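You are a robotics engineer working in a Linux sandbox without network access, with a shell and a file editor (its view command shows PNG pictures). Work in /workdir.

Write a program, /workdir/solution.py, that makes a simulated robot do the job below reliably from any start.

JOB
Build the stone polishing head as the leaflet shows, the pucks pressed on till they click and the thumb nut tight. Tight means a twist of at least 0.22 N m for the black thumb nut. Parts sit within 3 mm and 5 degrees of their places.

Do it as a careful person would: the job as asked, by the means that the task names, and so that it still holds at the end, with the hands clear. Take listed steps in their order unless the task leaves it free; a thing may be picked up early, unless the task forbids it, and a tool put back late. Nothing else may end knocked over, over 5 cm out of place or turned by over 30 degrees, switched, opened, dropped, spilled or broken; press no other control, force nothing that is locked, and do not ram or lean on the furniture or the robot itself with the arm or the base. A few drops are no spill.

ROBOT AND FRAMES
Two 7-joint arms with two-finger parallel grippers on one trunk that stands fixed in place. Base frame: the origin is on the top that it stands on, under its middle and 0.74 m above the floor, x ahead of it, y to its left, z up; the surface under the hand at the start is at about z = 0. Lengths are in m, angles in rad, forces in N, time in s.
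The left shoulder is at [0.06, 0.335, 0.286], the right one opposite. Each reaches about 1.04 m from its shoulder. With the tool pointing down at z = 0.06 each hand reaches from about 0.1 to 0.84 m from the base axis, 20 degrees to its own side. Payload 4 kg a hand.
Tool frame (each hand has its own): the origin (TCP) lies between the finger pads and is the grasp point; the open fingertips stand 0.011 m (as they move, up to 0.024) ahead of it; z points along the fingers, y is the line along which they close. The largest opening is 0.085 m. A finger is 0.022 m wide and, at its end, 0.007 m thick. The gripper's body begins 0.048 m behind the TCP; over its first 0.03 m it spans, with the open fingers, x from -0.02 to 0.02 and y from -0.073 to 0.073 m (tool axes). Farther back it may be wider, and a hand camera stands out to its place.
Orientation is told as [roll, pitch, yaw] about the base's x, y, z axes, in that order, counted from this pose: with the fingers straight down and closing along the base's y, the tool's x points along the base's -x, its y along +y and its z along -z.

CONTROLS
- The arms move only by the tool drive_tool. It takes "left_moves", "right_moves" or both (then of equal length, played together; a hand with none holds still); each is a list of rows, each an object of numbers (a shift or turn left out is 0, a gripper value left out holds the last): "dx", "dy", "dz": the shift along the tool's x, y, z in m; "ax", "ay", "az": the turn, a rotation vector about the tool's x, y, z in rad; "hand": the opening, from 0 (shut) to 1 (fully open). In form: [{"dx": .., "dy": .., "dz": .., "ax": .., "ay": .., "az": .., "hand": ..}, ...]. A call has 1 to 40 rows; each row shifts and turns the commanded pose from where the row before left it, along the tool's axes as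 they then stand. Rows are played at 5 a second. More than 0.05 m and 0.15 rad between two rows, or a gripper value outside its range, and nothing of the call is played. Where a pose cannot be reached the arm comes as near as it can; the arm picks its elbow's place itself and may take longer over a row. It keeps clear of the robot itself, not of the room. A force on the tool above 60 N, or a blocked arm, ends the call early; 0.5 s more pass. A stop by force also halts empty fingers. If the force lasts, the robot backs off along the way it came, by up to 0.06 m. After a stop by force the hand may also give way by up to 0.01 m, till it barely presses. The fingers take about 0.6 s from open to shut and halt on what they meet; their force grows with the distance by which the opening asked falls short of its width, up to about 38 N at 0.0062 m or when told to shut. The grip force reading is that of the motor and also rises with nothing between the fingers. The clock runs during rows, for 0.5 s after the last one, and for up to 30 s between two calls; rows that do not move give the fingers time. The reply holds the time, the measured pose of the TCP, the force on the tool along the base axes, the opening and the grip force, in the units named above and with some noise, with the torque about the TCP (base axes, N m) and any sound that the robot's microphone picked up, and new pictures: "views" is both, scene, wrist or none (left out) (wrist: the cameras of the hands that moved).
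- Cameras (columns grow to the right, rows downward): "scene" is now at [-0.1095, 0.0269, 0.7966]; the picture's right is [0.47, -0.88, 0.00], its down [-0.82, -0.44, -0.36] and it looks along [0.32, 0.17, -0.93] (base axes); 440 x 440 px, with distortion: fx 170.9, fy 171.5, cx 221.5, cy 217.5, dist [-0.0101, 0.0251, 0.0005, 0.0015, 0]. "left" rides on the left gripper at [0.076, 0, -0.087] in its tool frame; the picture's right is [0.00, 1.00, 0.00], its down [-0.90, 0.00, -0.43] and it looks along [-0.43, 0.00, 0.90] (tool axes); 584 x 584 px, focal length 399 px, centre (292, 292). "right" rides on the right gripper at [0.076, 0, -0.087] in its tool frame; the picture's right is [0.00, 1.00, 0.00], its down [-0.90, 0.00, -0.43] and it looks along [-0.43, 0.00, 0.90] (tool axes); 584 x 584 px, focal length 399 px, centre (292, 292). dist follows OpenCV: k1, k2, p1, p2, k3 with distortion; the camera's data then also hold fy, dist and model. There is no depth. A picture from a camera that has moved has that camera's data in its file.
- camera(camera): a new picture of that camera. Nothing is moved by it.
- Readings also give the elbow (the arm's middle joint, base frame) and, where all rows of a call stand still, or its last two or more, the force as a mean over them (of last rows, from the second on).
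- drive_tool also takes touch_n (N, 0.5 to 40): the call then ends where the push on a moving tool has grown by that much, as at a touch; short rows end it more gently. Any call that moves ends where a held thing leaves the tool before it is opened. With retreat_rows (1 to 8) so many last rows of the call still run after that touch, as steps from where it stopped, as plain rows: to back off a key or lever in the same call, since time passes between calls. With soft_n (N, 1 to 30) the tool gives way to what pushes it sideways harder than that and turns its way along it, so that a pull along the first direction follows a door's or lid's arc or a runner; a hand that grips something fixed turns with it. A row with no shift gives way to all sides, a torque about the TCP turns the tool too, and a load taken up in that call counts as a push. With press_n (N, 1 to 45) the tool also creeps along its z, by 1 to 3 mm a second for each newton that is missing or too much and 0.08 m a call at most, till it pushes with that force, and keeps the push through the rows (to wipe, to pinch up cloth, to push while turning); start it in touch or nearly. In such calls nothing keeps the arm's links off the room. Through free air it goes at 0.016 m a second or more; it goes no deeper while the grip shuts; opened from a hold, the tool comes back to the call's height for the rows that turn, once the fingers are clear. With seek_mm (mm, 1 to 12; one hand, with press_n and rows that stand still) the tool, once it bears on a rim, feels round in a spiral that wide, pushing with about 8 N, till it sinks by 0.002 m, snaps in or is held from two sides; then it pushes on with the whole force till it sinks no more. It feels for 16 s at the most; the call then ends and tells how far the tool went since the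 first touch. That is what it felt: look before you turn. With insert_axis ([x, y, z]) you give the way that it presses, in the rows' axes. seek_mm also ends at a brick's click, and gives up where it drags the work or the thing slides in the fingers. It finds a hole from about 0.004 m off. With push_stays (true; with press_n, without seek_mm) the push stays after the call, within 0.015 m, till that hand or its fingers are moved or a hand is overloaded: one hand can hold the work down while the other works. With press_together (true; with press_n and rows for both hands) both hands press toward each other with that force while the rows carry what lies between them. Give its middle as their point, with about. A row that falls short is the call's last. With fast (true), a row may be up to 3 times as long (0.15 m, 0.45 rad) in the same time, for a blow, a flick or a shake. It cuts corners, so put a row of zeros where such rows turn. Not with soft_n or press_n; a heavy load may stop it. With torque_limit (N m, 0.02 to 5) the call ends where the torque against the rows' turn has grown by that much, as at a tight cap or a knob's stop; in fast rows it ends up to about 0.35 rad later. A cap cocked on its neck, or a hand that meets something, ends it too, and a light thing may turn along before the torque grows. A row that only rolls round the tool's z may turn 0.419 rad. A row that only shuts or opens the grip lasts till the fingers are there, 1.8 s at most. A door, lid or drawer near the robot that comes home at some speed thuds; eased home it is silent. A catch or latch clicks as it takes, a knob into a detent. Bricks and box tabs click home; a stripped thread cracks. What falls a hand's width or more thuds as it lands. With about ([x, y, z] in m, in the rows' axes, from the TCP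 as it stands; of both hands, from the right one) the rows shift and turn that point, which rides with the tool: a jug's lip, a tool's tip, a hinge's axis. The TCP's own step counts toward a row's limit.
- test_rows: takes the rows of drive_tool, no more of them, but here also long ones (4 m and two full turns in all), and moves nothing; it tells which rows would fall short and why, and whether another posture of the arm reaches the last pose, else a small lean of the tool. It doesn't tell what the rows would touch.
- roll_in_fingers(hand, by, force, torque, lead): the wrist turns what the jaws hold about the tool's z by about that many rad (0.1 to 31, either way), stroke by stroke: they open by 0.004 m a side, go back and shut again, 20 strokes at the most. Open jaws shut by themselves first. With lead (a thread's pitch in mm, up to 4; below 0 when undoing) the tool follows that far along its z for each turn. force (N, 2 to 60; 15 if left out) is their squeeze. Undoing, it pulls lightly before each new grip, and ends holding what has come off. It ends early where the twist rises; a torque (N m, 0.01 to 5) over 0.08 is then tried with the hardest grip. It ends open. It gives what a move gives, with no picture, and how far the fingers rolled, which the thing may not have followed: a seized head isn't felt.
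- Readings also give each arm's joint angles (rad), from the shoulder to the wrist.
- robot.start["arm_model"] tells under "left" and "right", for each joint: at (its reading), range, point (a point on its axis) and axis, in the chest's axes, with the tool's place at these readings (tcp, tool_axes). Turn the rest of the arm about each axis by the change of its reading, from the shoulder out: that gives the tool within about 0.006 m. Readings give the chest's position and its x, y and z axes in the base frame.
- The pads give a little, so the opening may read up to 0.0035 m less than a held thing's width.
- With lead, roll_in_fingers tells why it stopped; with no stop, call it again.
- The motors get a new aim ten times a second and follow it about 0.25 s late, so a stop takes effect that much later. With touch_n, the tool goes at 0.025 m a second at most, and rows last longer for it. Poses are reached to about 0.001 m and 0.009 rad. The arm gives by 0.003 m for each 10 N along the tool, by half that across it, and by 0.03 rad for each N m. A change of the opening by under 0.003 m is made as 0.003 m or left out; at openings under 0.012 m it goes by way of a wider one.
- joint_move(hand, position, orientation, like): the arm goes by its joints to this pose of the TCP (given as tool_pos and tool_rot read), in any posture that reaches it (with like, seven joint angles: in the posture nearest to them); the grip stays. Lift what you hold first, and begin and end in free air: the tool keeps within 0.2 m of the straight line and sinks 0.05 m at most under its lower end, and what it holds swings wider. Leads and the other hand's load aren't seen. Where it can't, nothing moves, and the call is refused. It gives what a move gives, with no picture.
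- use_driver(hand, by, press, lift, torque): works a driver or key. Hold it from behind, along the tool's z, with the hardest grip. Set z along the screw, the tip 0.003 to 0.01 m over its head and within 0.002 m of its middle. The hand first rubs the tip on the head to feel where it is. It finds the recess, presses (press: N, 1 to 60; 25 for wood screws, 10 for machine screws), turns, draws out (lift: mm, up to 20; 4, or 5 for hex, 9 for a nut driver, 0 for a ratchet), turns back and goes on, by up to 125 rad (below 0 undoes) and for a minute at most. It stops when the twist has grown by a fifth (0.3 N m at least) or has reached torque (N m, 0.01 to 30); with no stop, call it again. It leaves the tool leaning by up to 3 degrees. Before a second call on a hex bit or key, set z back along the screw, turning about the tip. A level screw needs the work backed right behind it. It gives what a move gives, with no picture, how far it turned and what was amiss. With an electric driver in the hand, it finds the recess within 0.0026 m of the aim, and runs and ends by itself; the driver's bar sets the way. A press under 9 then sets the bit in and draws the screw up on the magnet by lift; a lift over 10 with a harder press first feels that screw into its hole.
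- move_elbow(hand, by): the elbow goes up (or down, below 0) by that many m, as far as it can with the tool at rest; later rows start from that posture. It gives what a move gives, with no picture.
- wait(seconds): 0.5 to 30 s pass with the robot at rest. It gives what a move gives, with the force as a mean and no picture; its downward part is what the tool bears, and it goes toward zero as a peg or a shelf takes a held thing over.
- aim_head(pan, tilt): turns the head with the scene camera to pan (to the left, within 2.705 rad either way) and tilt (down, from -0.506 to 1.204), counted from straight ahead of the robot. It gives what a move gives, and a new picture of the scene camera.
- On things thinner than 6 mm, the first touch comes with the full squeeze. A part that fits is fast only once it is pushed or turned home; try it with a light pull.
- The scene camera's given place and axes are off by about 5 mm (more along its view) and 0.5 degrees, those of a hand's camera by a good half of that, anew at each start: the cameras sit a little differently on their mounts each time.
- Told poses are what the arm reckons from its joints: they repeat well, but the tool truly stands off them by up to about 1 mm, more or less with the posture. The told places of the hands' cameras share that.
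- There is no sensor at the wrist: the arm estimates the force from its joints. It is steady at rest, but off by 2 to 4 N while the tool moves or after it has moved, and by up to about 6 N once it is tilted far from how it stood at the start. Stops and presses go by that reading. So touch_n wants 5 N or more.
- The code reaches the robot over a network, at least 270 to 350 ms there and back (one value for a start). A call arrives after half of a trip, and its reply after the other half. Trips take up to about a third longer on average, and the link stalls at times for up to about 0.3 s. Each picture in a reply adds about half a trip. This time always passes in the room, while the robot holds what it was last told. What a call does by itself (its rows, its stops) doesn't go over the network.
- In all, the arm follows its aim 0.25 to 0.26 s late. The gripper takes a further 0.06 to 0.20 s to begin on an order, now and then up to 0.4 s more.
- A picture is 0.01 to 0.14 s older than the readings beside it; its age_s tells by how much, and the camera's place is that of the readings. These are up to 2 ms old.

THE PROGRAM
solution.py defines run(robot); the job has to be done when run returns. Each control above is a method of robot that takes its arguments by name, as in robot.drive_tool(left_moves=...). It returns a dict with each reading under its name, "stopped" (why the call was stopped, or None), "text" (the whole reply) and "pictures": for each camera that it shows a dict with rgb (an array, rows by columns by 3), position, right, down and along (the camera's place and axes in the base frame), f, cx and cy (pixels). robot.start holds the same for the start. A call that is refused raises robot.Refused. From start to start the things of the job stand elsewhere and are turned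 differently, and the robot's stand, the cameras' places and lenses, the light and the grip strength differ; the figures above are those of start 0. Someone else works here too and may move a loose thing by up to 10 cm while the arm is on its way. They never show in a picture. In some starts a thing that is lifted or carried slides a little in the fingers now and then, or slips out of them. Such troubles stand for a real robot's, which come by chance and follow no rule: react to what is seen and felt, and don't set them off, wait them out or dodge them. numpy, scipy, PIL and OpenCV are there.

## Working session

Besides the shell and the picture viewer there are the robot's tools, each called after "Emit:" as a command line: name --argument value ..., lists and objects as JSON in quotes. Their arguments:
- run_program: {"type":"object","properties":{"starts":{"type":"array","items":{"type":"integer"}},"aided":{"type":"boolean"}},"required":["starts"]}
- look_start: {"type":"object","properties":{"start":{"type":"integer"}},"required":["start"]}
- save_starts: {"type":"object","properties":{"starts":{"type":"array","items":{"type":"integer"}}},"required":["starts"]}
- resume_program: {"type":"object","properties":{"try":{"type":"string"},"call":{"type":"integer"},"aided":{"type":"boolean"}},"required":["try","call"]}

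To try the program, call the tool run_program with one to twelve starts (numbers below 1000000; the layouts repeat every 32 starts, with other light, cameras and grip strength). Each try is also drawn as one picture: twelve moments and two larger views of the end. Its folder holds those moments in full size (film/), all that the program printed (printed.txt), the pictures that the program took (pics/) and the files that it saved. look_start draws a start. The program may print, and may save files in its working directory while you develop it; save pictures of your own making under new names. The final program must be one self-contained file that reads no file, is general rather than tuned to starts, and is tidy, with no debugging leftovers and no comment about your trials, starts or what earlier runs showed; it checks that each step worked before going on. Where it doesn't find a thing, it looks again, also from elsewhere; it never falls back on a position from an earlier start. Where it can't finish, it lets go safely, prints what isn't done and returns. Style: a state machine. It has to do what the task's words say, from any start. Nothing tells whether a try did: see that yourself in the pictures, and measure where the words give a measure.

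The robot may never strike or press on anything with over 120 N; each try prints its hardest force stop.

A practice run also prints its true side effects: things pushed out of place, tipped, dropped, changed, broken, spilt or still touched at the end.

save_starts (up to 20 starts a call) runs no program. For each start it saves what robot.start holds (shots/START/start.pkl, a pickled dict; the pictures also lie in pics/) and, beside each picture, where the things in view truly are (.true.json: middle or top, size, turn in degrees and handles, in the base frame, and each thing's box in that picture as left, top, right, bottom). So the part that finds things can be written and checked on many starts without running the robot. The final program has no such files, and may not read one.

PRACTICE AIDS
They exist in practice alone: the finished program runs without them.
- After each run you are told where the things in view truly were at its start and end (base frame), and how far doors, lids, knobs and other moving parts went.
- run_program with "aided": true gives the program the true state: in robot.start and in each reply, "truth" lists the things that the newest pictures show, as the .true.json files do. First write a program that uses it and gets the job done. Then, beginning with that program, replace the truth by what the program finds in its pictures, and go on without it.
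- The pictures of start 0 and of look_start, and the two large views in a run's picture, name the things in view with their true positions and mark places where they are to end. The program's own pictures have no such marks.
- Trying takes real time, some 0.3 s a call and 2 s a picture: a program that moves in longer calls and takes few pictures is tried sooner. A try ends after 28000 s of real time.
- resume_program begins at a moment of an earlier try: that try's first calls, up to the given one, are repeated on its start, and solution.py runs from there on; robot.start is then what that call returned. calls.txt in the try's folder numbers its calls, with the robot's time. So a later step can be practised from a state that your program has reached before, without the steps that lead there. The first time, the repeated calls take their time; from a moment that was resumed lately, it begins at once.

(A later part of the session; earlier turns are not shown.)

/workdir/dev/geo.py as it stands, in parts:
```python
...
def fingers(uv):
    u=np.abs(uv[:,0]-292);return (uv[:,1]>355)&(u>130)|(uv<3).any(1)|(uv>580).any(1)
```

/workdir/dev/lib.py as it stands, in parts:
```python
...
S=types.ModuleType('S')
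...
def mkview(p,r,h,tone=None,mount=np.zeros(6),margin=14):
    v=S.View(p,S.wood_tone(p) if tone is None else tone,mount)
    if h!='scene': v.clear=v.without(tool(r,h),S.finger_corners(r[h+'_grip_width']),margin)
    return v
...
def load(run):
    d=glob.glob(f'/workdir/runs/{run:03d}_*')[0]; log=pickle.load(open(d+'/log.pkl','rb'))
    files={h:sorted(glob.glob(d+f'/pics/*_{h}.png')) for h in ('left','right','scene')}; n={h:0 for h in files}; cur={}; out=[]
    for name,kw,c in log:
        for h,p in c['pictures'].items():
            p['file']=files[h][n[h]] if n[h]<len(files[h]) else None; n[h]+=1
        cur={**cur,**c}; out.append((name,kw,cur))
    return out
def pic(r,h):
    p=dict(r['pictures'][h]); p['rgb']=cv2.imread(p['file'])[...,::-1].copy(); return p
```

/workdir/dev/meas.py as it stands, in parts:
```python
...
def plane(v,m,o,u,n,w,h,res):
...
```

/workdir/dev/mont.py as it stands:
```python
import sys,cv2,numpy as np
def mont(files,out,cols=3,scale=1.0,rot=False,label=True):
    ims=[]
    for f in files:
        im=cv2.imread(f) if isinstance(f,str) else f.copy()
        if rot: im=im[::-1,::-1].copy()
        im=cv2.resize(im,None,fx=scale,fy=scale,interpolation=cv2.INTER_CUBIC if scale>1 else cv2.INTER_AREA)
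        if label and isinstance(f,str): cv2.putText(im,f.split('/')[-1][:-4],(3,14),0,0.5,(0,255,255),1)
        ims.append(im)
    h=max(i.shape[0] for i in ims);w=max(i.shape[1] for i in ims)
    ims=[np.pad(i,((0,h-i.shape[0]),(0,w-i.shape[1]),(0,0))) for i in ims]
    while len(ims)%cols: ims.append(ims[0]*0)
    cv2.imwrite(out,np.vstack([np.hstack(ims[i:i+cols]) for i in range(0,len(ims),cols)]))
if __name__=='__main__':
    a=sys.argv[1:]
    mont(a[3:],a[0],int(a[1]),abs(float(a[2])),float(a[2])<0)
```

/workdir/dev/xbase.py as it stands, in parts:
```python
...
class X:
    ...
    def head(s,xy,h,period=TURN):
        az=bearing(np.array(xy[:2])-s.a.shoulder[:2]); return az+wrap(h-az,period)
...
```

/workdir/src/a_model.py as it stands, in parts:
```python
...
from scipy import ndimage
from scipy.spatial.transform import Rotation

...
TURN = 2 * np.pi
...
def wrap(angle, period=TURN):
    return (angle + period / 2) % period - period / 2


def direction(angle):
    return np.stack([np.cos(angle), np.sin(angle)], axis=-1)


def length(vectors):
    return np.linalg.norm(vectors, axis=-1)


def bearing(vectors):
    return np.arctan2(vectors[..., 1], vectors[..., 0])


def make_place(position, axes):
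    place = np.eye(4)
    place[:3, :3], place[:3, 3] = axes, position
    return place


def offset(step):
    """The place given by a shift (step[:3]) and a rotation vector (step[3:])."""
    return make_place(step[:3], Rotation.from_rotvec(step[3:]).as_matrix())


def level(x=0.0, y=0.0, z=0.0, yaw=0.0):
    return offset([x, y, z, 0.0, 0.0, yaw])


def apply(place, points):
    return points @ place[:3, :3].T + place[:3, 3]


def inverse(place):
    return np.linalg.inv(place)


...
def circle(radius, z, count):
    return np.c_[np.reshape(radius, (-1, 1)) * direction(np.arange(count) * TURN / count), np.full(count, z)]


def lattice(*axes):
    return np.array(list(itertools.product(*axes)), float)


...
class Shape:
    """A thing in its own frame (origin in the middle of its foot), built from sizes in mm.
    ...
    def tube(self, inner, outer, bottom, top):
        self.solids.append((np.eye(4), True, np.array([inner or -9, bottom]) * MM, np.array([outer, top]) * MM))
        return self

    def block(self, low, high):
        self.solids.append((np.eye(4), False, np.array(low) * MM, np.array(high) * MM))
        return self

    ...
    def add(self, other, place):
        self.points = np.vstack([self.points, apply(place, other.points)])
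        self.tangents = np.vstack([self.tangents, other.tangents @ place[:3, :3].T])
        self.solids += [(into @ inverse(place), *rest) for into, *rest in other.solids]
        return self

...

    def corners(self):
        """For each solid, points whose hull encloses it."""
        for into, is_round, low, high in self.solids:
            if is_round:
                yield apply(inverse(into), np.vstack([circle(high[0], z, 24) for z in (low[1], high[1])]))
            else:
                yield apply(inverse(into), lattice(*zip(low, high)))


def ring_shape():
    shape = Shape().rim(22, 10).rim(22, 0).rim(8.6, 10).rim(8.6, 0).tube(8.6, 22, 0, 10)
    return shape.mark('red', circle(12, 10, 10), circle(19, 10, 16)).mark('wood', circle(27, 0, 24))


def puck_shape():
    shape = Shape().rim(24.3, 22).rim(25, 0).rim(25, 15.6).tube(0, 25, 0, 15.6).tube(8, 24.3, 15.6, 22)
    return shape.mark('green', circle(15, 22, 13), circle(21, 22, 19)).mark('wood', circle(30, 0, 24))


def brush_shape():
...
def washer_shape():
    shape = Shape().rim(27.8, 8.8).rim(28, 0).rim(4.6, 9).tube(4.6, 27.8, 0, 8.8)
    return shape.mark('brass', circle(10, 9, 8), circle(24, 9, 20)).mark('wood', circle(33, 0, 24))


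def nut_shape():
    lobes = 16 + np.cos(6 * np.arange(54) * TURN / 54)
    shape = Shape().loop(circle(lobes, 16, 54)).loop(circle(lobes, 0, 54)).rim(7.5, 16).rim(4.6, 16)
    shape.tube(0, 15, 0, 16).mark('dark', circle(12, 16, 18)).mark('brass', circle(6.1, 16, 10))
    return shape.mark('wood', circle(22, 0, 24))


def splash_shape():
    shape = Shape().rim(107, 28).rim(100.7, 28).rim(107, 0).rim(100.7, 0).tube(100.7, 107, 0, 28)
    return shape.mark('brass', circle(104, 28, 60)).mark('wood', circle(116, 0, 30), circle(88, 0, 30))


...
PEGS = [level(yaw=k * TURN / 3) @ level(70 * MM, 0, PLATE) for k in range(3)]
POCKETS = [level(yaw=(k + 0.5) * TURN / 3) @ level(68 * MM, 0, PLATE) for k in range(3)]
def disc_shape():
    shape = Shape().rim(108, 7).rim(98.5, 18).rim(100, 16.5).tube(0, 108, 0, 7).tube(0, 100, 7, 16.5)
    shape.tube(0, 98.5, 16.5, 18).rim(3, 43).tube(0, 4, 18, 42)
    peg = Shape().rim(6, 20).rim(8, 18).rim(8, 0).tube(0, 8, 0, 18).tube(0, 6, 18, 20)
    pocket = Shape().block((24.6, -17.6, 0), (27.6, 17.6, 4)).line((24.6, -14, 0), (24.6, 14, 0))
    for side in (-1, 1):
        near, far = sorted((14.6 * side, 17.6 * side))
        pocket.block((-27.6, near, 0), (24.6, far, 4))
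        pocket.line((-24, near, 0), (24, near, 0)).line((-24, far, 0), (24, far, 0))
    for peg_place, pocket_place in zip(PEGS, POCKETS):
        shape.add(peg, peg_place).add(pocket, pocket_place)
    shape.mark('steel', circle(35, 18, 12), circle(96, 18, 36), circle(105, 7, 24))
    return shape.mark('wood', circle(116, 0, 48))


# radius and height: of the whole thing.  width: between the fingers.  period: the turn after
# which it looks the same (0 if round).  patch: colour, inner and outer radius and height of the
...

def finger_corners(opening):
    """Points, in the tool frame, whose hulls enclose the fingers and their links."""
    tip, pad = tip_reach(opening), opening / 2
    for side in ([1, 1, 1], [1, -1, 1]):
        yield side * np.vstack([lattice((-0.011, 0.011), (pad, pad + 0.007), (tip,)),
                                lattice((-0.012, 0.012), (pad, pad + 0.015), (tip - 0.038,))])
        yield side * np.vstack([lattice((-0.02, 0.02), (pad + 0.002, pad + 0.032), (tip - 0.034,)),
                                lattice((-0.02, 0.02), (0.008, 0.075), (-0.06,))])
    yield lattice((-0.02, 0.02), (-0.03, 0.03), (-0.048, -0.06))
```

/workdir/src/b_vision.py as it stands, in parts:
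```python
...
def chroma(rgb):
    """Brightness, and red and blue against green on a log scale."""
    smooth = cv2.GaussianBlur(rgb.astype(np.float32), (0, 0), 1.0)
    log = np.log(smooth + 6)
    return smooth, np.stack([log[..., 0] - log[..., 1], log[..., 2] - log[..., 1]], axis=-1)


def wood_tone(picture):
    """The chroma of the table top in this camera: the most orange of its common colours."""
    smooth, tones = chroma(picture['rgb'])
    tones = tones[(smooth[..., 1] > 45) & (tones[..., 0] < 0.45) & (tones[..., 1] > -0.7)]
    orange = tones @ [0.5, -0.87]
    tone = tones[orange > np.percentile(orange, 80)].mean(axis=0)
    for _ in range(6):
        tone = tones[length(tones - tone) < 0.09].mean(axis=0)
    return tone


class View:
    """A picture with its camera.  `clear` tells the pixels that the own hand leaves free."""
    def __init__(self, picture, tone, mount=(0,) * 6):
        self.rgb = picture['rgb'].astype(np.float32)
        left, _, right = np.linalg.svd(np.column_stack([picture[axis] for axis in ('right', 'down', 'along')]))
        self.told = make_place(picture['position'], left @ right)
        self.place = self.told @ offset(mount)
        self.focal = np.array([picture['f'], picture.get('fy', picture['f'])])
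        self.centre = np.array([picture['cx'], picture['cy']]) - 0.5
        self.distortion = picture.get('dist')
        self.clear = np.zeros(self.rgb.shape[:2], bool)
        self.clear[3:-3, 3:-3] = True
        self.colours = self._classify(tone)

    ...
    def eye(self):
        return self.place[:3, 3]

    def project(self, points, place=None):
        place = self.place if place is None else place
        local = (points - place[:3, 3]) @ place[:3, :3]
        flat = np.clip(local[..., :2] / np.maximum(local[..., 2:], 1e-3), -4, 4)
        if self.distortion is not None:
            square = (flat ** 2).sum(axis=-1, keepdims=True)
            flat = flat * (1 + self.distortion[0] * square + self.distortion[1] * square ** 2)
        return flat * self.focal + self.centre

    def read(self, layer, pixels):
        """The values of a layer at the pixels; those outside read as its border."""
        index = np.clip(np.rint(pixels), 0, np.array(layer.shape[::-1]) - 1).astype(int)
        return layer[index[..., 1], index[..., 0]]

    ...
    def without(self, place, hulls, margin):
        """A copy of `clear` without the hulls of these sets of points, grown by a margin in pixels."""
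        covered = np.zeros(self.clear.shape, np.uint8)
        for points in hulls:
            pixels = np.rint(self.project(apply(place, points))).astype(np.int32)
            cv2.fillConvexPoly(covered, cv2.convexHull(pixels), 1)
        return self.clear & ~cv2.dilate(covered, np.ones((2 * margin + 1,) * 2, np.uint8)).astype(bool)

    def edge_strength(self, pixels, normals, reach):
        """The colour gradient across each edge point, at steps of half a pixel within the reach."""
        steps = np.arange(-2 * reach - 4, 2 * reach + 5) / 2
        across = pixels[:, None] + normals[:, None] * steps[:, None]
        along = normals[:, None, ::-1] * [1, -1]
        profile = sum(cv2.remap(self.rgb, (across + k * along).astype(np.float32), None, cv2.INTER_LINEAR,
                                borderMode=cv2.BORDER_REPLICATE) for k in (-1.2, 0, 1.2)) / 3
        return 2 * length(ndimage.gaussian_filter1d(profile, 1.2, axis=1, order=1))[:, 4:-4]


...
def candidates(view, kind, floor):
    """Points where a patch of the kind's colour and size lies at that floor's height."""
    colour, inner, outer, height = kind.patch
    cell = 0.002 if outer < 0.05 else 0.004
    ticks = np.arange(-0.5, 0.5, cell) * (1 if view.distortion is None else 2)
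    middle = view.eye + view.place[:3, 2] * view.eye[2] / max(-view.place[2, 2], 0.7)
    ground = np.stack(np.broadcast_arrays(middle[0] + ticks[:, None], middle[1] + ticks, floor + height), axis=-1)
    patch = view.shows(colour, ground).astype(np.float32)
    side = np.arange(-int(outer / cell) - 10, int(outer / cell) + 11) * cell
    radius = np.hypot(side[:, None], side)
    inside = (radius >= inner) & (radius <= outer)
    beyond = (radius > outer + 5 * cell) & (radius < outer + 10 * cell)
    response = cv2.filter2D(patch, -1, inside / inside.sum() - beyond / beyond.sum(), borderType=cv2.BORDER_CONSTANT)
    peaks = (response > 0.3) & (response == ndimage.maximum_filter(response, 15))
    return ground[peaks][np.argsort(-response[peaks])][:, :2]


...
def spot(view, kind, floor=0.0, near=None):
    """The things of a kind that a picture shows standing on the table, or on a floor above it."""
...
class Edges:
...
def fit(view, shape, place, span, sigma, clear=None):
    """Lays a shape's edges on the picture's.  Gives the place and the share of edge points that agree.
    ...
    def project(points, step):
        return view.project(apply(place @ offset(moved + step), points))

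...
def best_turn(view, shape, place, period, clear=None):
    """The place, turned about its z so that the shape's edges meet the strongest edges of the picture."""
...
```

View /workdir/dev/m.png

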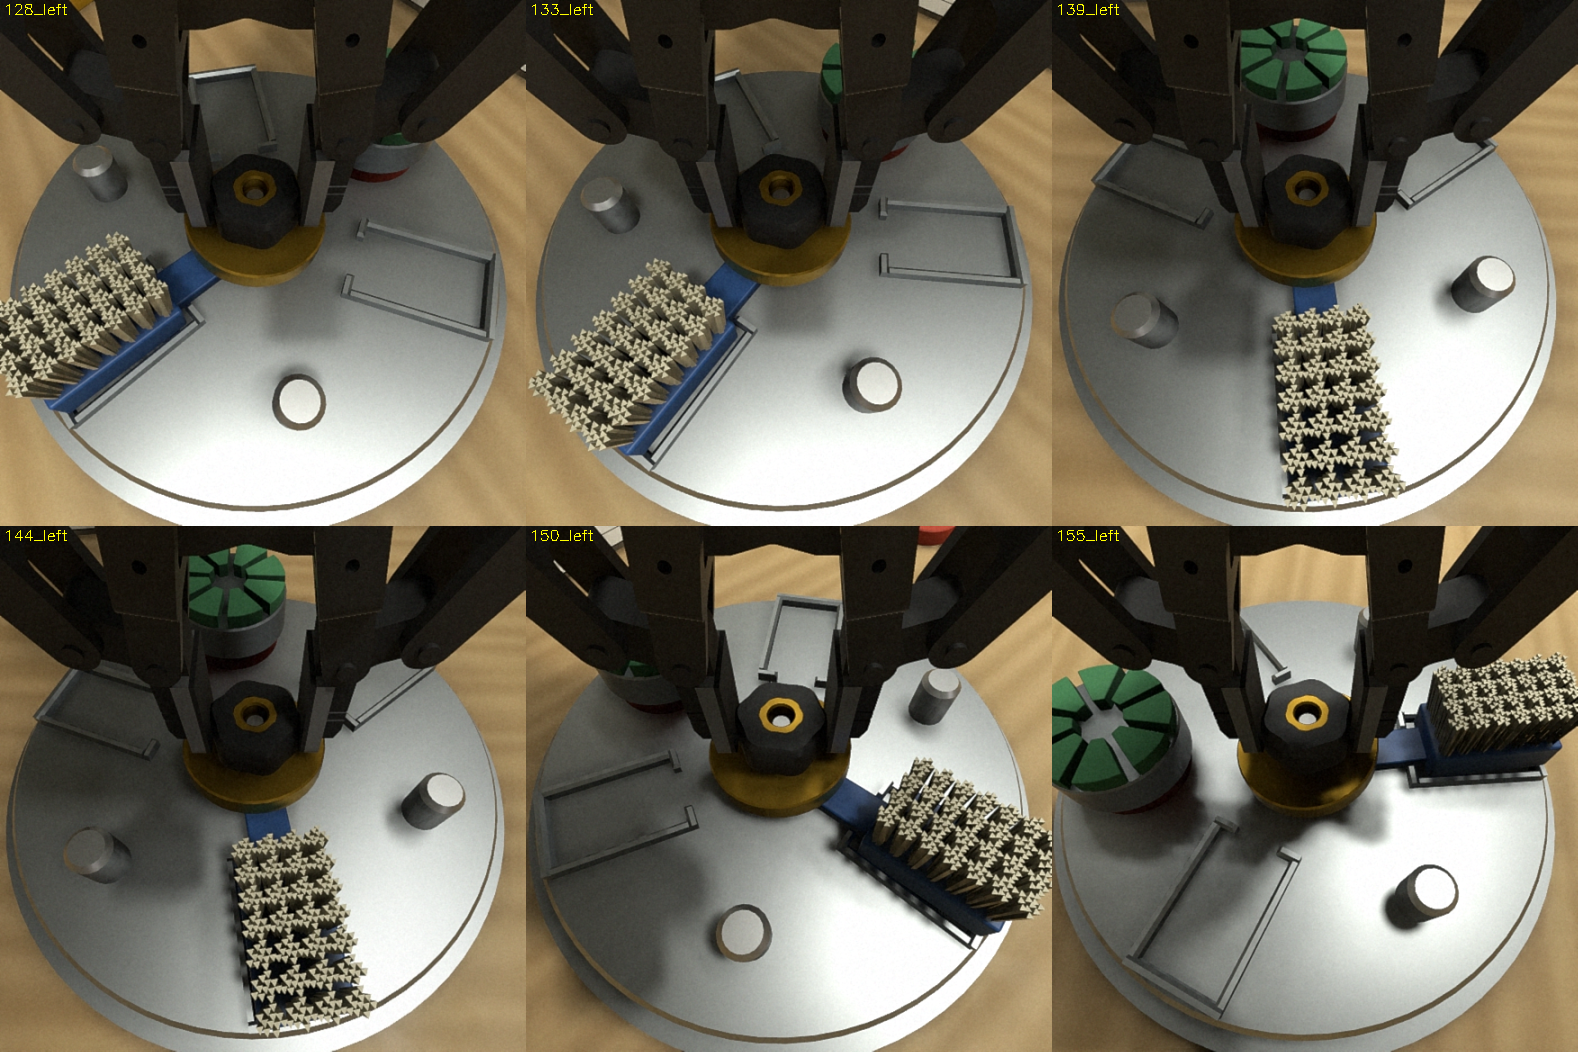

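```bash
cd /workdir
ls -l --time-style=full-iso runs/007_start18/pics/000_left.png runs/007_start18/film.png | cut -c20-; python3 dev/mont.py dev/m.png 2 -1 runs/006_start3/trunk{0,1}.png; cd dev; python3 - <<'E'
from lib import *
for s in (2,5,9,22,26,27,13,28):
    r=pickle.load(open(f'../shots/{s}/start.pkl','rb'))
    print(s,r['right_tool_pos'],r['right_joint angles'],r['right_elbow'],'|',r['left_tool_pos'],r['left_joint angles'])
E
```

```text
agent 933659 1970-01-01 00:00:00.000000000 +0000 runs/007_start18/film.png
agent 563233 1970-01-01 00:00:00.000000000 +0000 runs/007_start18/pics/000_left.png
2 [0.4488, -0.1003, 0.3218] [0.255, 0.374, -0.414, 1.381, 0.148, 1.415, 2.477] [0.208, -0.2981, 0.6789] | [0.4569, 0.2948, 0.2566] [-0.749, 0.897, -1.7, 1.689, 0.888, 1.597, 2.145]
5 [0.3683, -0.0745, 0.343] [0.483, 0.229, -0.265, 1.492, 0.059, 1.431, 2.393] [0.1448, -0.292, 0.6961] | [0.5334, 0.443, 0.242] [0.115, 0.504, 0.559, 1.468, -0.274, 1.246, -2.665]
9 [0.3756, 0.0191, 0.2815] [0.833, 0.408, 0.0, 1.422, 0.0, 1.311, 2.309] [0.176, -0.2101, 0.6722] | [0.5072, 0.5519, 0.2705] [-0.113, 0.515, 0.581, 1.36, -0.281, 1.351, -2.445]
22 [0.4508, -0.0906, 0.276] [0.206, 0.435, -0.517, 1.466, 0.216, 1.299, 2.402] [0.232, -0.2999, 0.6689] | [0.3789, 0.261, 0.3181] [2.121, -0.525, 1.356, 1.798, 0.513, 1.48, 2.293]
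26 [0.4473, -0.1074, 0.2483] [0.154, 0.435, -0.538, 1.567, 0.232, 1.204, 2.409] [0.233, -0.3091, 0.6688] | [0.4759, 0.2619, 0.2472] [-0.567, 0.581, -1.159, 1.641, 0.553, 1.288, 2.452]
27 [0.4219, -0.1828, 0.3342] [-0.248, 0.29, -0.846, 1.532, 0.22, 1.417, 2.532] [0.1699, -0.3659, 0.6901] | [0.4328, 0.1558, 0.2586] [-0.047, 0.367, -0.663, 1.656, 0.239, 1.201, 2.471]
13 [0.3712, 0.059, 0.2723] [0.866, 0.478, -0.049, 1.344, 0.026, 1.318, 2.227] [0.189, -0.1861, 0.6599] | [0.4812, 0.5784, 0.2505] [-0.209, 0.497, 0.522, 1.438, -0.251, 1.272, -2.389]
28 [0.3721, 0.0556, 0.2759] [0.908, 0.469, 0.033, 1.344, -0.017, 1.326, 2.267] [0.181, -0.183, 0.661] | [0.4271, 0.5667, 0.3074] [-0.223, 0.328, 0.497, 1.492, -0.157, 1.361, -2.41]
```

View /workdir/dev/m.png

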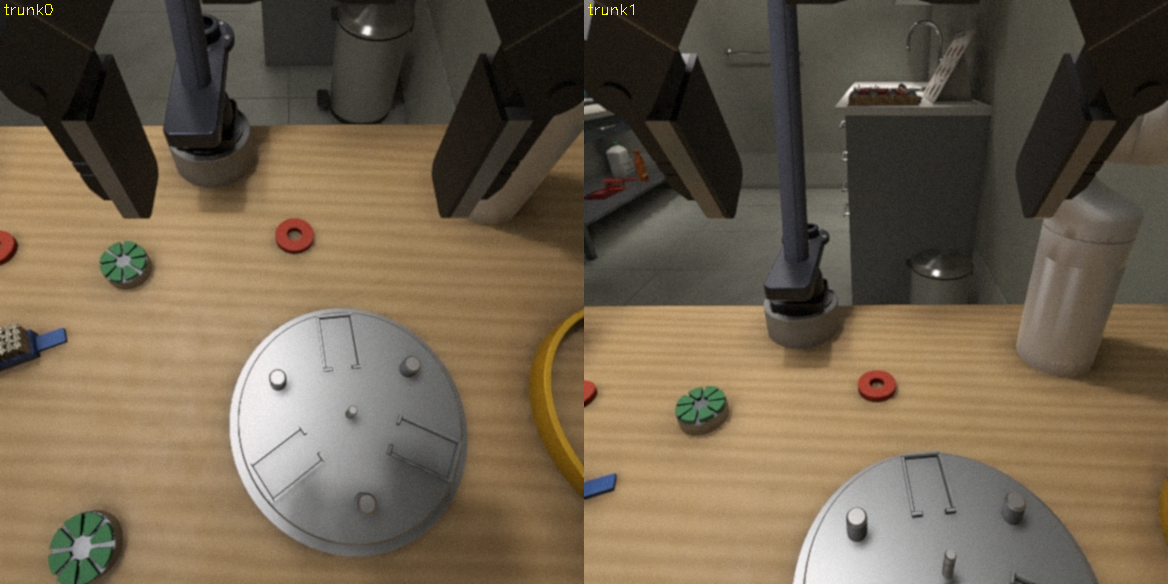

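```bash
cd /workdir; python3 - <<'E'
p='src/a_model.py'; t=open(p).read()
t=t.replace('''    def corners(self):
''','''    def top(self, points):
        """How high the shape stands over these points of its ground plane."""
        top = np.zeros(points.shape[:-1])
        for into, is_round, low, high in self.solids:
            local = points @ into[:2, :2].T + into[:2, 3]
            local = length(local)[..., None] if is_round else local
            inside = ((local >= low[:-1]) & (local <= high[:-1])).all(axis=-1)
            top = np.maximum(top, inside * (high[-1] - into[2, 3]))
        return top

    def corners(self):
''')
t=t.replace("pocket = Shape().block((24.6, -17.6, 0), (27.6, 17.6, 4))","pocket = Shape().block((24.6, -17.6, 0), (27.6, 17.6, 6))")
t=t[:t.index('# radius and height: of the whole thing.')]
t+='''def leaflet_top(points):
    """How high a leaflet on its stand is; x runs back from the middle of its front edge."""
    depth, side = np.moveaxis(points, -1, 0)
    return ((depth > 0) & (depth < 0.195) & (abs(side) < 0.212)) * np.minimum(0.006 + 1.74 * depth, 0.268)


# radius: of the whole thing.  period: the turn after which it looks the same (0 if round).
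# patch: colour, inner and outer radius and height of the patch by which it is spotted.
# width: between the fingers.  squeeze: the opening asked for to hold it (rubber must stay round).
# tips: how high over its foot the fingertips stay.
Kind = namedtuple('Kind', 'name shape radius period patch width squeeze tips')
DISC = Kind('drive disc', disc_shape(), 0.108, TURN / 3, ('steel', 0.0, 0.104, 0.014), None, None, None)
RING = Kind('cushion ring', ring_shape(), 0.022, 0, ('red', 0.009, 0.021, 0.007), 0.044, 0.041, 0.0018)
PUCK = Kind('puck', puck_shape(), 0.025, 0, ('green', 0.009, 0.024, 0.021), 0.050, 0.0, 0.003)
BRUSH = Kind('brush block', brush_shape(), 0.028, TURN, ('blue', 0.0, 0.007, 0.006), 0.028, 0.0, 0.007)
WASHER = Kind('washer', washer_shape(), 0.028, 0, ('brass', 0.006, 0.027, 0.007), 0.056, 0.0, 0.0018)
NUT = Kind('thumb nut', nut_shape(), 0.017, TURN / 6, ('dark', 0.008, 0.016, 0.012), 0.032, 0.0, 0.003)
SPLASH = Kind('splash ring', splash_shape(), 0.107, 0, ('brass', 0.100, 0.108, 0.022), 0.0063, 0.0, 0.014)
SPLASH_WALL = 0.1039

# site: the part's place on the disc.  entry and stop: the heights of its foot where it meets
# its guide and where it comes to bear.
Step = namedtuple('Step', 'kind site entry stop')
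STEPS = ([Step(RING, peg, 0.038, 0.018) for peg in PEGS]
         + [Step(PUCK, peg @ level(z=0.010), 0.038, 0.029) for peg in PEGS]
         + [Step(BRUSH, pocket, 0.024, 0.018) for pocket in POCKETS]
         + [Step(WASHER, level(z=0.023), 0.043, 0.023),
            Step(NUT, level(z=0.032), 0.043, 0.040),
            Step(SPLASH, level(z=0.007), 0.018, 0.007)])
THREAD_PITCH = 0.00125


# ---------------------------------------------------------------------- hand

FULL_OPENING = 0.085
FINGER_HALF_WIDTH = 0.011
CAMERA = make_place((0.076, 0, -0.087), np.transpose([(0, 1, 0), (-0.903, 0, -0.430), (-0.430, 0, 0.903)]))


def tip_reach(opening):
    """How far the fingertips stand ahead of the TCP."""
    return np.sqrt(0.0567 ** 2 - (opening / 2 - 0.0055) ** 2) - 0.032


def finger_pieces(opening):
    """The fingers, their links and the palm as tapered boxes (8 corners each) in the tool frame."""
    tip, pad = tip_reach(opening), opening / 2
    finger = np.vstack([lattice((-0.011, 0.011), (pad, pad + 0.007), (tip,)),
                        lattice((-0.012, 0.012), (pad, pad + 0.013), (tip - 0.038,))])
    links = np.vstack([lattice((-0.02, 0.02), (pad + 0.002, pad + 0.032), (tip - 0.034,)),
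                       lattice((-0.02, 0.02), (0.008, 0.075), (-0.06,))])
    palm = lattice((-0.02, 0.02), (-0.03, 0.03), (-0.048, -0.06))
    return [finger, finger * [1, -1, 1], links, links * [1, -1, 1], palm]


HAND_BODY = [lattice((-0.036, 0.036), (-0.04, 0.04), (-0.062, -0.33)),
             lattice((-0.022, 0.022), (-0.075, 0.075), (-0.06, -0.095)),
             lattice((0.036, 0.096), (-0.03, 0.03), (-0.082, -0.17)),
             lattice((-0.06, -0.036), (-0.03, 0.03), (-0.072, -0.118))]


def skin(corners, spacing):
    """Points spread over the faces of a tapered box."""
    cube = corners.reshape(2, 2, 2, 3)
    counts = [int(length(np.diff(cube, axis=axis)).max() / spacing) + 2 for axis in range(3)]
    shares = lattice(*[np.linspace(0, 1, count) for count in counts])
    shares = shares[(shares % 1 == 0).any(axis=1)]
    return np.einsum('na,nb,nc,abcd->nd', *np.stack([1 - shares.T, shares.T], axis=-1), cube)


def hand_points(opening):
    pieces = finger_pieces(opening) + HAND_BODY
    spacings = (0.008, 0.008, 0.02, 0.02) + (0.04,) * 5
    return np.vstack([skin(piece, spacing) for piece, spacing in zip(pieces, spacings)])
'''
open(p,'w').write(t)

p='src/b_vision.py'; t=open(p).read()
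t=t.replace('''    def edge_strength(self''','''    def cover(self, centres, radius):
        """Takes balls round these points, such as an arm's links, out of `clear`."""
        covered = np.zeros(self.clear.shape, np.uint8)
        depths = (centres - self.eye) @ self.place[:3, 2]
        for centre, depth in zip(centres[depths > 0.04], depths[depths > 0.04]):
            size = self.focal[0] * radius * length(centre - self.eye) / depth ** 2
            if length(centre - self.eye) < 2.2 * depth:
                cv2.circle(covered, np.rint(self.project(centre)).astype(int).tolist(), int(size), 1, -1)
        self.clear &= covered == 0

    def edge_strength(self''')
t=t.replace('''        profile = sum(cv2.remap(self.rgb, (across + k * along).astype(np.float32), None, cv2.INTER_LINEAR,
                                borderMode=cv2.BORDER_REPLICATE) for k in (-1.2, 0, 1.2)) / 3
''','''        profile = sum(cv2.remap(self.rgb, (across + k * along).astype(np.float32), None, cv2.INTER_LINEAR,
                                borderMode=cv2.BORDER_REPLICATE) for k in (-1.2, 0, 1.2)) / 3
        profile = 2 * profile - 1.3 * profile.mean(axis=-1, keepdims=True)  # Hue counts more than shade.
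''')
t=t.replace('''def wood_tone(picture):
    """The chroma of the table top in this camera: the most orange of its common colours."""
    smooth, tones = chroma(picture['rgb'])''','''def wood_tone(pictures):
    """The chroma of the table top in one camera's pictures: the most orange of their common colours."""
    smooth, tones = chroma(np.vstack([picture['rgb'] for picture in pictures]))''')
t=t.replace('''        self.focal = np.array([picture['f'], picture.get('fy', picture['f'])])
''','''        self.focal = picture['f']
''').replace('''        self.distortion = picture.get('dist')
''','').replace('''        if self.distortion is not None:
            square = (flat ** 2).sum(axis=-1, keepdims=True)
            flat = flat * (1 + self.distortion[0] * square + self.distortion[1] * square ** 2)
''','').replace("self.focal[0]","self.focal").replace(" * (1 if view.distortion is None else 2)","")
open(p,'w').write(t)
E
cat > src/c_arm.py <<'E'


# ---------------------------------------------------------------------- arms

UPPER_ARM, FOREARM, HAND_LENGTH, LINK_RADIUS = 0.4208, 0.3143, 0.3095, 0.05
ROW_SHIFT, ROW_TURN = 0.045, 0.14
FINGERS_DOWN = np.diag([-1.0, 1.0, -1.0])
GIVE = np.array([0.00015, 0.00015, 0.0003])  # m per N along the tool's axes


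class Setback(Exception):
    """A step did not work; the state machine recovers from it."""


def tool_axes(poses):
    heading, tilt = np.moveaxis(np.asarray(poses, float)[..., 3:], -1, 0)
    cos, sin = np.cos(heading), np.sin(heading)
    x = np.stack([cos * np.cos(tilt), sin * np.cos(tilt), -np.sin(tilt)], axis=-1)
    y = np.stack([sin, -cos, np.zeros_like(heading)], axis=-1)
    return np.stack([x, y, np.cross(x, y)], axis=-1)


def pose_place(pose):
    return make_place(pose[:3], tool_axes(pose))


def place_pose(place):
    return np.r_[place[:3, 3], wrap(bearing(place[:3, 1]) + TURN / 4), np.arctan2(-place[2, 0], -place[2, 2])]


def raised(poses, height):
    return poses + np.array([0, 0, height, 0, 0])


def difference(start, end):
    """The shift and the rotation vector, in the axes of start, that lead to end."""
    step = inverse(start) @ end
    return np.r_[step[:3, 3], Rotation.from_matrix(step[:3, :3]).as_rotvec()]


def excess(value, limit):
    return np.maximum(value - limit, 0)


def corner_angle(side, other_side, opposite):
    return np.arccos(np.clip((side ** 2 + other_side ** 2 - opposite ** 2) / (2 * side * other_side), -1, 1))


class Body:
    """The link to the robot, with its newest readings."""

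    def __init__(self, robot):
        self.robot, self.readings = robot, dict(robot.start)
        self.arms = [Arm(self, 'left'), Arm(self, 'right')]

    def call(self, control, **arguments):
        try:
            reply = getattr(self.robot, control)(**arguments)
        except self.robot.Refused as refusal:
            raise Setback(f'{control} was refused: {refusal}') from refusal
        self.readings.update(reply)
        return reply


class Arm:
    """One arm with its hand and camera.  `aim` is the place that its tool was last told."""

    def __init__(self, body, name):
        self.body, self.name, self.side = body, name, 1 if name == 'left' else -1
        joints = body.readings['arm_model'][name]['point']
        self.shoulder = np.add(body.readings['chest position'], [*joints[0][:2], joints[1][2]])
        self.aim = self.place
        self.tone = None
        self.mount = np.zeros(6)
        self.calibrated = False

    def reading(self, name):
        return self.body.readings[f'{self.name}_{name}']

    @property
    def place(self):
        axes = Rotation.from_euler('xyz', self.reading('tool_rot')).as_matrix() @ FINGERS_DOWN
        return make_place(self.reading('tool_pos'), axes)

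    @property
    def opening(self):
        return self.reading('grip_width')

    @property
    def wrist(self):
        return apply(self.place, np.array([0, 0, -HAND_LENGTH]))

    # What poses would be like.

    def posture(self, poses):
        """The joint angles (n x 7) that give these poses with the elbow straight up, and the wrists."""
        axes = tool_axes(poses)
        wrists = poses[:, :3] - HAND_LENGTH * axes[..., 2] - self.shoulder
        span, azimuth = length(wrists), bearing(wrists)
        lean = np.arccos(wrists[:, 2] / span) - corner_angle(UPPER_ARM, span, FOREARM)
        bend = np.pi - corner_angle(UPPER_ARM, FOREARM, span)
        rest = Rotation.from_euler('ZY', np.c_[azimuth, lean + bend]).inv().as_matrix() @ axes
        joints = np.c_[-azimuth, lean, 0 * lean, bend, bearing(rest[:, :2, 2]), np.arccos(rest[:, 2, 2].clip(-1, 1)),
                       np.arctan2(-rest[:, 2, 1], rest[:, 2, 0])]
        joints[:, ::2] *= self.side
        return joints, wrists

    def strain(self, poses):
        """How awkward the poses are for the joints; infinite where they are out of reach."""
        joints, wrists = self.posture(poses)
        swing, _, _, _, roll, pitch, twist = abs(joints.T)
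        span = length(wrists)
        possible = ((span > 0.252) & (span < 0.726) & (length(wrists[:, :2]) > 0.17)
                    & (swing < 2.4) & (roll < 1.4) & (pitch < 1.98) & (twist < 2.7))
        strain = (0.06 * twist ** 2 + 2 * excess(twist, 2.2) + 2 * excess(0.4, pitch) + excess(roll, 0.6)
                  + 20 * excess(span, 0.69))
        return np.where(possible, strain, np.inf)

    def costs(self, poses, points, relief):
        """Strain plus the risk that the links, or these points of the tool frame, touch something."""
        flat = poses.reshape(-1, 5)
        costs = self.strain(flat)
        reached = flat[np.isfinite(costs)]
        if len(reached):
            joints, wrists = self.posture(reached)
            azimuth, lean = bearing(wrists), joints[:, 1]
            elbows = UPPER_ARM * np.c_[direction(azimuth) * np.sin(lean)[:, None], np.cos(lean)]
            across = np.c_[direction(azimuth + TURN / 4), 0 * lean]
            links = [self.shoulder + elbows + share * (wrists - elbows) + side * LINK_RADIUS * across
                     for share in np.linspace(0, 1, 8) for side in (-1, 0, 1)]
            links = np.stack(links, axis=1) - [0, 0, LINK_RADIUS]
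            swung = self.shoulder + np.stack([elbows + side * 0.13 * across for side in (-1, 1)], axis=1)
            hands = reached[:, None, :3] + points @ tool_axes(reached).transpose(0, 2, 1)
            costs[np.isfinite(costs)] += (relief.risk(np.hstack([hands, links]))
                                          + relief.overhang(np.hstack([hands[:, ::5], links, swung])))
        return costs.reshape(poses.shape[:-1])

    def around(self, azimuth, radius, height, twist=0.0, tilt=0.0):
        """The pose whose wrist lies in that direction from the shoulder, that far out and that high."""
        pose = np.r_[self.shoulder[:2] + radius * direction(azimuth), height, azimuth - twist, tilt]
        pose[:3] += HAND_LENGTH * tool_axes(pose)[:, 2]
        return pose

    # Moves.

    def rows(self, places, pace=ROW_SHIFT, spin=ROW_TURN):
        """Rows that lead from the aim through these places."""
        rows, start = [], self.aim
        for end in places:
            step = difference(start, end)
            count = int(max(length(step[:3]) / pace, length(step[3:]) / spin)) + 1
            stations = [start @ offset(step * k / count) for k in range(count + 1)]
            rows += [dict(zip(('dx', 'dy', 'dz', 'ax', 'ay', 'az'), difference(*pair).tolist()))
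                     for pair in zip(stations, stations[1:])]
            start = end
        return rows

    def play(self, rows, **options):
        return self.body.call('drive_tool', **{f'{self.name}_moves': rows}, **options)

    def can_follow(self, poses):
        """Whether the robot itself finds that the arm gets through these poses."""
        places = [pose_place(pose) for pose in poses]
        places = places[::-int(np.ceil(len(places) / 30))][::-1]
        reply = self.body.call('test_rows', **{f'{self.name}_moves': self.rows(places, 1.0, 1.0)})
        return 'fall short' not in reply['text']

    def move(self, *places, pace=ROW_SHIFT, opening=None):
        """Moves through free air and comes to rest."""
        rows = self.rows(places, pace) + [{}]
        if opening is not None:
            rows[0]['hand'] = min(opening / FULL_OPENING, 1.0)
        reply = self.play(rows)
        self.aim = places[-1]
        miss = difference(self.aim, self.place)
        if reply['stopped'] or length(miss[:3]) > 0.003 or length(miss[3:]) > 0.03:
            self.aim = self.place
        if reply['stopped'] or 'out of reach' in reply['text']:
            raise Setback(reply['stopped'] or f'the {self.name} arm fell short')

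    def follow(self, legs):
        """Moves along a route, and keeps the elbow from swinging out."""
        for leg in legs:
            self.move(*[pose_place(pose) for pose in leg])
            across = direction(bearing(self.wrist - self.shoulder) + TURN / 4)
            if abs((self.reading('elbow') - self.shoulder)[:2] @ across) > 0.05:
                self.body.call('move_elbow', hand=self.name, by=0.2)

    def jump(self, pose):
        """Goes by the joints to a pose high over the table, with the elbow straight up."""
        orientation = Rotation.from_matrix(tool_axes(pose) @ FINGERS_DOWN).as_euler('xyz')
        try:
            self.body.call('joint_move', hand=self.name, position=pose[:3].tolist(), orientation=orientation.tolist(),
                           like=self.posture(pose[None])[0][0].tolist())
        finally:
            self.aim = self.place

    def feel(self, shift, force, pace=0.004):
        """Shifts the tool along a line till the push on it has grown by that force.  Gives the reply."""
        start, end = self.aim, level(*shift) @ self.aim
        reply = self.play(self.rows([end], max(pace, length(shift) / 36)) + [{}], touch_n=force)
        self.aim = end
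        if reply['stopped']:
            share = (self.place[:3, 3] - start[:3, 3]) @ shift / length(shift) ** 2
            self.aim = level(*share * np.array(shift)) @ start if "row's line" in reply['stopped'] else self.place
        return reply

    def lower(self, depth, force=8.0, pace=0.004):
        return self.feel(np.array([0, 0, -depth]), force, pace)

    def press(self, force):
        """From a touch, pushes straight down with about that force and eases off.  Tells if it clicked."""
        axes, start = self.aim[:3, :3], self.aim
        pushed = level(*axes @ (GIVE * (axes.T @ [0, 0, -force]))) @ start
        reply = self.play(self.rows([pushed], 0.0012) + [{}, {}])
        self.aim = self.place if reply['stopped'] else pushed
        self.play(self.rows([level(0, 0, self.place[2, 3] - start[2, 3]) @ start]) + [{}])
        self.aim = level(0, 0, self.place[2, 3] - start[2, 3]) @ start
        return 'snap' in reply['text'] or 'click' in reply['text']

    def grip(self, opening):
        self.play([{'hand': min(opening / FULL_OPENING, 1.0)}])

    # Pictures.

    def picture(self):
        """A picture of the hand's camera, taken at rest, with the readings that belong to it."""
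        return self.play([{}], views='wrist')['pictures'][self.name], dict(self.body.readings)

    def view(self, picture, readings):
        """The view of a picture, without the pixels that the robot itself may cover."""
        view = View(picture, self.tone, self.mount)
        tool = view.told @ inverse(CAMERA)
        view.clear = view.without(tool, finger_pieces(readings[f'{self.name}_grip_width']), 4 if self.calibrated else 16)
        for arm in self.body.arms:
            axes = Rotation.from_euler('xyz', readings[f'{arm.name}_tool_rot']).as_matrix() @ FINGERS_DOWN
            tip = np.array(readings[f'{arm.name}_tool_pos'])
            chain = [arm.shoulder * [1, 1, 0.12], arm.shoulder, readings[f'{arm.name}_elbow'],
                     tip - HAND_LENGTH * axes[:, 2], tip]
            for start, end in list(zip(chain, chain[1:]))[:2 if arm is self else 4]:
                view.cover(np.linspace(start, end, 14), LINK_RADIUS)
        return view

    def look(self):
        return self.view(*self.picture())
E
cat > src/d_table.py <<'E'


# --------------------------------------------------------------------- table

CELL = 0.0025
GROUND = np.stack(np.broadcast_arrays(np.arange(-0.35, 1.15, CELL)[:, None], np.arange(-1.1, 1.25, CELL), 0.0), axis=-1)
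TRUNK = Shape().tube(0, 50, 0, 90).add(Shape().tube(0, 30, 0, 900), level(-0.015))
ARM_FOOT = Shape().tube(0, 56, 0, 400)


def cells(points):
    """The index into the maps of the cells under these points."""
    index = np.rint((points[..., :2] - GROUND[0, 0, :2]) / CELL).astype(np.int32)
    return index[..., 0].clip(0, GROUND.shape[0] - 1), index[..., 1].clip(0, GROUND.shape[1] - 1)


def window(centre, radius):
    low, high = cells(centre[:2] - radius), cells(centre[:2] + radius)
    return slice(low[0], high[0] + 1), slice(low[1], high[1] + 1)


def grown(layer, count):
    return cv2.dilate(layer, cv2.getStructuringElement(cv2.MORPH_ELLIPSE, (2 * count + 1,) * 2))


class Relief:
    """How high things stand on the table, and where the table ends."""

    def __init__(self, heights, unexplained, outline):
        self.heights, self.outline = heights, outline
        self.solid = grown(heights, 1)
        self.near = [grown(np.maximum(heights, 0.022 * unexplained, dtype=np.float32), 1),
                     grown(heights, 3), grown(heights, 6)]

    def risk(self, points):
        """For each set of points: infinite if one is inside a thing, else the more the nearer they come."""
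        index, height = cells(points), points[..., 2]
        risk = sum(weight * (height < layer[index]).any(axis=-1) for weight, layer in zip((0.4, 0.7, 0.2), self.near))
        return np.where((height < self.solid[index]).any(axis=-1), np.inf, risk)

    def overhang(self, points):
        """For each set of points, the risk of reaching past the table's edge, where a wall may stand."""
        beyond = (points[..., :2] @ self.outline[:, :2].T + self.outline[:, 2]).max(axis=(-2, -1))
        return np.minimum(60 * excess(beyond, -0.025), 6 + beyond)


Thing = namedtuple('Thing', 'kind place worth')


class Table:
    """What the cameras have shown of the table and of the things on it."""

    def __init__(self, arms):
        self.arms = arms
        self.seen = np.zeros(GROUND.shape[:2], bool)
        self.wood = np.zeros(GROUND.shape[:2], bool)
        self.doubt = np.ones(GROUND.shape[:2], np.float32)
        self.outline = np.array([[0.0, 0.0, -1.0]])
        self.leaflets = []
        self.things = []
        self.disc = None
        self.head = disc_shape()

    def inside(self, points, margin=0.0):
        return (points[..., :2] @ self.outline[:, :2].T + self.outline[:, 2]).max(axis=-1) < -margin

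    def map_wood(self, view):
        pixels = view.project(GROUND)
        seen = view.read(view.clear, pixels) & (length(GROUND - view.eye) < 2.3 * view.eye[2])
        wood = view.read(ndimage.binary_opening(view.colours['wood'], iterations=2), pixels) & seen
        self.seen |= seen
        self.wood |= wood
        near = length(GROUND - view.eye) < 0.65
        self.doubt *= np.where(seen & near, np.where(wood, 0.03, 0.4), np.where(wood, 0.3, 1))

    def map_furniture(self):
        """Finds the table's outline and the leaflets that stand on it."""
        labels, count = ndimage.label(ndimage.binary_opening(self.wood, iterations=4))
        large = np.flatnonzero(np.bincount(labels.ravel())[1:] * CELL ** 2 > 0.03) + 1
        if not len(large):
            raise Setback('the table is not in view')
        top = np.isin(labels, large)
        hull = cv2.convexHull(GROUND[top & ~ndimage.binary_erosion(top)][:, :2].astype(np.float32))
        self.outline = ConvexHull(cv2.approxPolyDP(hull, 0.006, True)[:, 0]).equations
        rim = GROUND[(top & ~ndimage.binary_erosion(top) & self.inside(GROUND, 0.03))][::5, :2]
        self.leaflets = []
        for _ in range(2):
            if not len(rim):
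                break
            score, best = self._leaflet_match(np.c_[rim, np.zeros(len(rim))], lattice((0,), (0,), np.arange(90) * TURN / 90))
            for size in (0.004, 0.0015):
                ticks = np.arange(-5, 6) * size
                score, best = self._leaflet_match(best + lattice(ticks, ticks, (0,)), lattice((0,), (0,), 2.5 * ticks))
            if score > 1.05:
                self.leaflets.append(level(*best[:2], 0, best[2]))
                rim = rim[length(rim - apply(self.leaflets[-1], np.array([0.1, 0, 0]))[:2]) > 0.4]

    def _leaflet_match(self, starts, turns):
        """The best of the places (x, y, yaw) for a straight foot with wood before and beside it."""
        along = np.linspace(-0.204, 0.204, 18)
        front, back = lattice((-0.005, -0.012), along), lattice((0.004, 0.04, 0.08), along)
        beside = np.array([(x, side * (0.215 + x)) for x in (0.005, 0.015, 0.03) for side in (-1, 1)])
        best = (-np.inf, None)
        for turn in turns:
            places = starts + turn
            axes = level(yaw=places[0, 2])[:2, :2]
            front_at, back_at, beside_at = (cells(places[:, None, :2] + points @ axes.T) for points in (front, back, beside))
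            scores = (self.wood[front_at].sum(axis=1) / np.maximum(self.seen[front_at].sum(axis=1), 20)
                      + 0.5 * self.wood[beside_at].mean(axis=1) - 3 * self.wood[back_at].mean(axis=1)
                      - excess(0.5, self.seen[back_at].mean(axis=1)))
            if scores.max() > best[0]:
                best = (scores.max(), places[scores.argmax()])
        return best

    def note(self, view, kinds):
        """Brings the list of things up to date with a view."""
        for thing in list(self.things):
            pixels = view.project(apply(thing.place, thing.kind.shape.marks[0][1]))
            if view.read(view.clear & view.colours['wood'], pixels).mean() > 0.7 and thing.kind is not SPLASH:
                self.lose(thing)
        for kind in kinds:
            for sighting in spot(view, kind):
                if self._is_free(sighting.place[:3, 3]):
                    self._enter(view, sighting)

    def _is_free(self, point):
        on_disc = self.disc is not None and length(point[:2] - self.disc[:2, 3]) < DISC.radius
        on_leaflet = any(leaflet_top(apply(inverse(place), point)[:2]) for place in self.leaflets)
        return self.inside(point) and not on_disc and not on_leaflet

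    def _enter(self, view, sighting):
        kind, place = sighting.kind, sighting.place
        if kind in (DISC, NUT):
            place = best_turn(view, kind.shape, place, kind.period)
        turn = 0.1 * bool(kind.period)
        found = fit(view, kind.shape, place, (0.004, 0.004, 0, 0, 0, turn), (0.005, 0.005, 0, 0, 0, turn))
        if found.share < 0.3:
            return
        thing = Thing(kind, found.place, sighting.score * found.share / length(place[:3, 3] - view.eye))
        rivals = [other for other in self.things
                  if length(other.place[:2, 3] - place[:2, 3]) < 0.8 * (kind.radius + other.kind.radius)]
        if all(thing.worth > 0.8 * other.worth for other in rivals):
            self.things = [other for other in self.things if all(other is not rival for rival in rivals)] + [thing]

    def remove(self, thing):
        self.things = [other for other in self.things if other is not thing]

    def lose(self, thing):
        self.remove(thing)
        self.suspect(thing.place[:3, 3])

    def suspect(self, point):
        """Makes the surroundings of a point the next to be searched."""
        self.doubt += 20 * np.exp(-(length(GROUND[..., :2] - point[:2]) / 0.11) ** 2)

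    def all_of(self, kind):
        return sorted((thing for thing in self.things if thing.kind is kind), key=lambda thing: -thing.worth)

    def heights(self, without=None):
        standing = [(TRUNK.top, level(), 0.08)] + [(ARM_FOOT.top, level(*arm.shoulder[:2]), 0.08) for arm in self.arms]
        standing += [(leaflet_top, place, 0.3) for place in self.leaflets]
        standing += [(thing.kind.shape.top, thing.place, 0.12) for thing in self.things if thing is not without]
        if self.disc is not None:
            standing.append((self.head.top, self.disc, 0.12))
        heights = np.zeros(GROUND.shape[:2], np.float32)
        for top, place, radius in standing:
            part = window(place[:3, 3], radius)
            heights[part] = np.maximum(heights[part], top(apply(inverse(place), GROUND[part])[..., :2]))
        return heights

    def unexplained(self):
        """The cells that were never seen bare and that no known thing accounts for."""
        return grown((self.wood | (self.heights() > 0)).astype(np.uint8), 4) == 0

    def relief(self, without=None):
        return Relief(self.heights(without), grown(self.unexplained().astype(np.uint8), 4), self.outline)
E
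sed -i 's/^from scipy.spatial.transform import Rotation/from scipy.spatial import ConvexHull\nfrom scipy.spatial.transform import Rotation/' src/a_model.py
sed -i 's/S.wood_tone(p)/S.wood_tone([p])/; s/finger_corners/finger_pieces/' dev/lib.py; cd dev; python3 -c "
from lib import *
print(len(S.hand_points(0.05)))
r=pickle.load(open('../shots/9/start.pkl','rb'))
class R: start=r
b=S.Body(R); a=b.arms[1]; print(a.shoulder,a.posture(S.place_pose(a.place)[None])[0],r['right_joint angles'])
a=b.arms[0]; print(a.posture(S.place_pose(a.place)[None])[0],r['left_joint angles'])
p=r['pictures']['left'];v=S.View(p,np.zeros(2)); print(S.difference(v.told@S.inverse(S.CAMERA),a.place))
"
```

```text
476
[ 0.06   -0.3301  0.2858] [[ 0.8359  0.4081 -0.      1.4235 -0.      1.31    2.3057]] [0.833, 0.408, 0.0, 1.422, 0.0, 1.311, 2.309]
[[-0.4608  0.4818  0.      1.3421  0.      1.3177 -2.6808]] [-0.113, 0.515, 0.581, 1.36, -0.281, 1.351, -2.445]
[-0.0005  0.0001 -0.0001 -0.0011  0.0006  0.    ]
```

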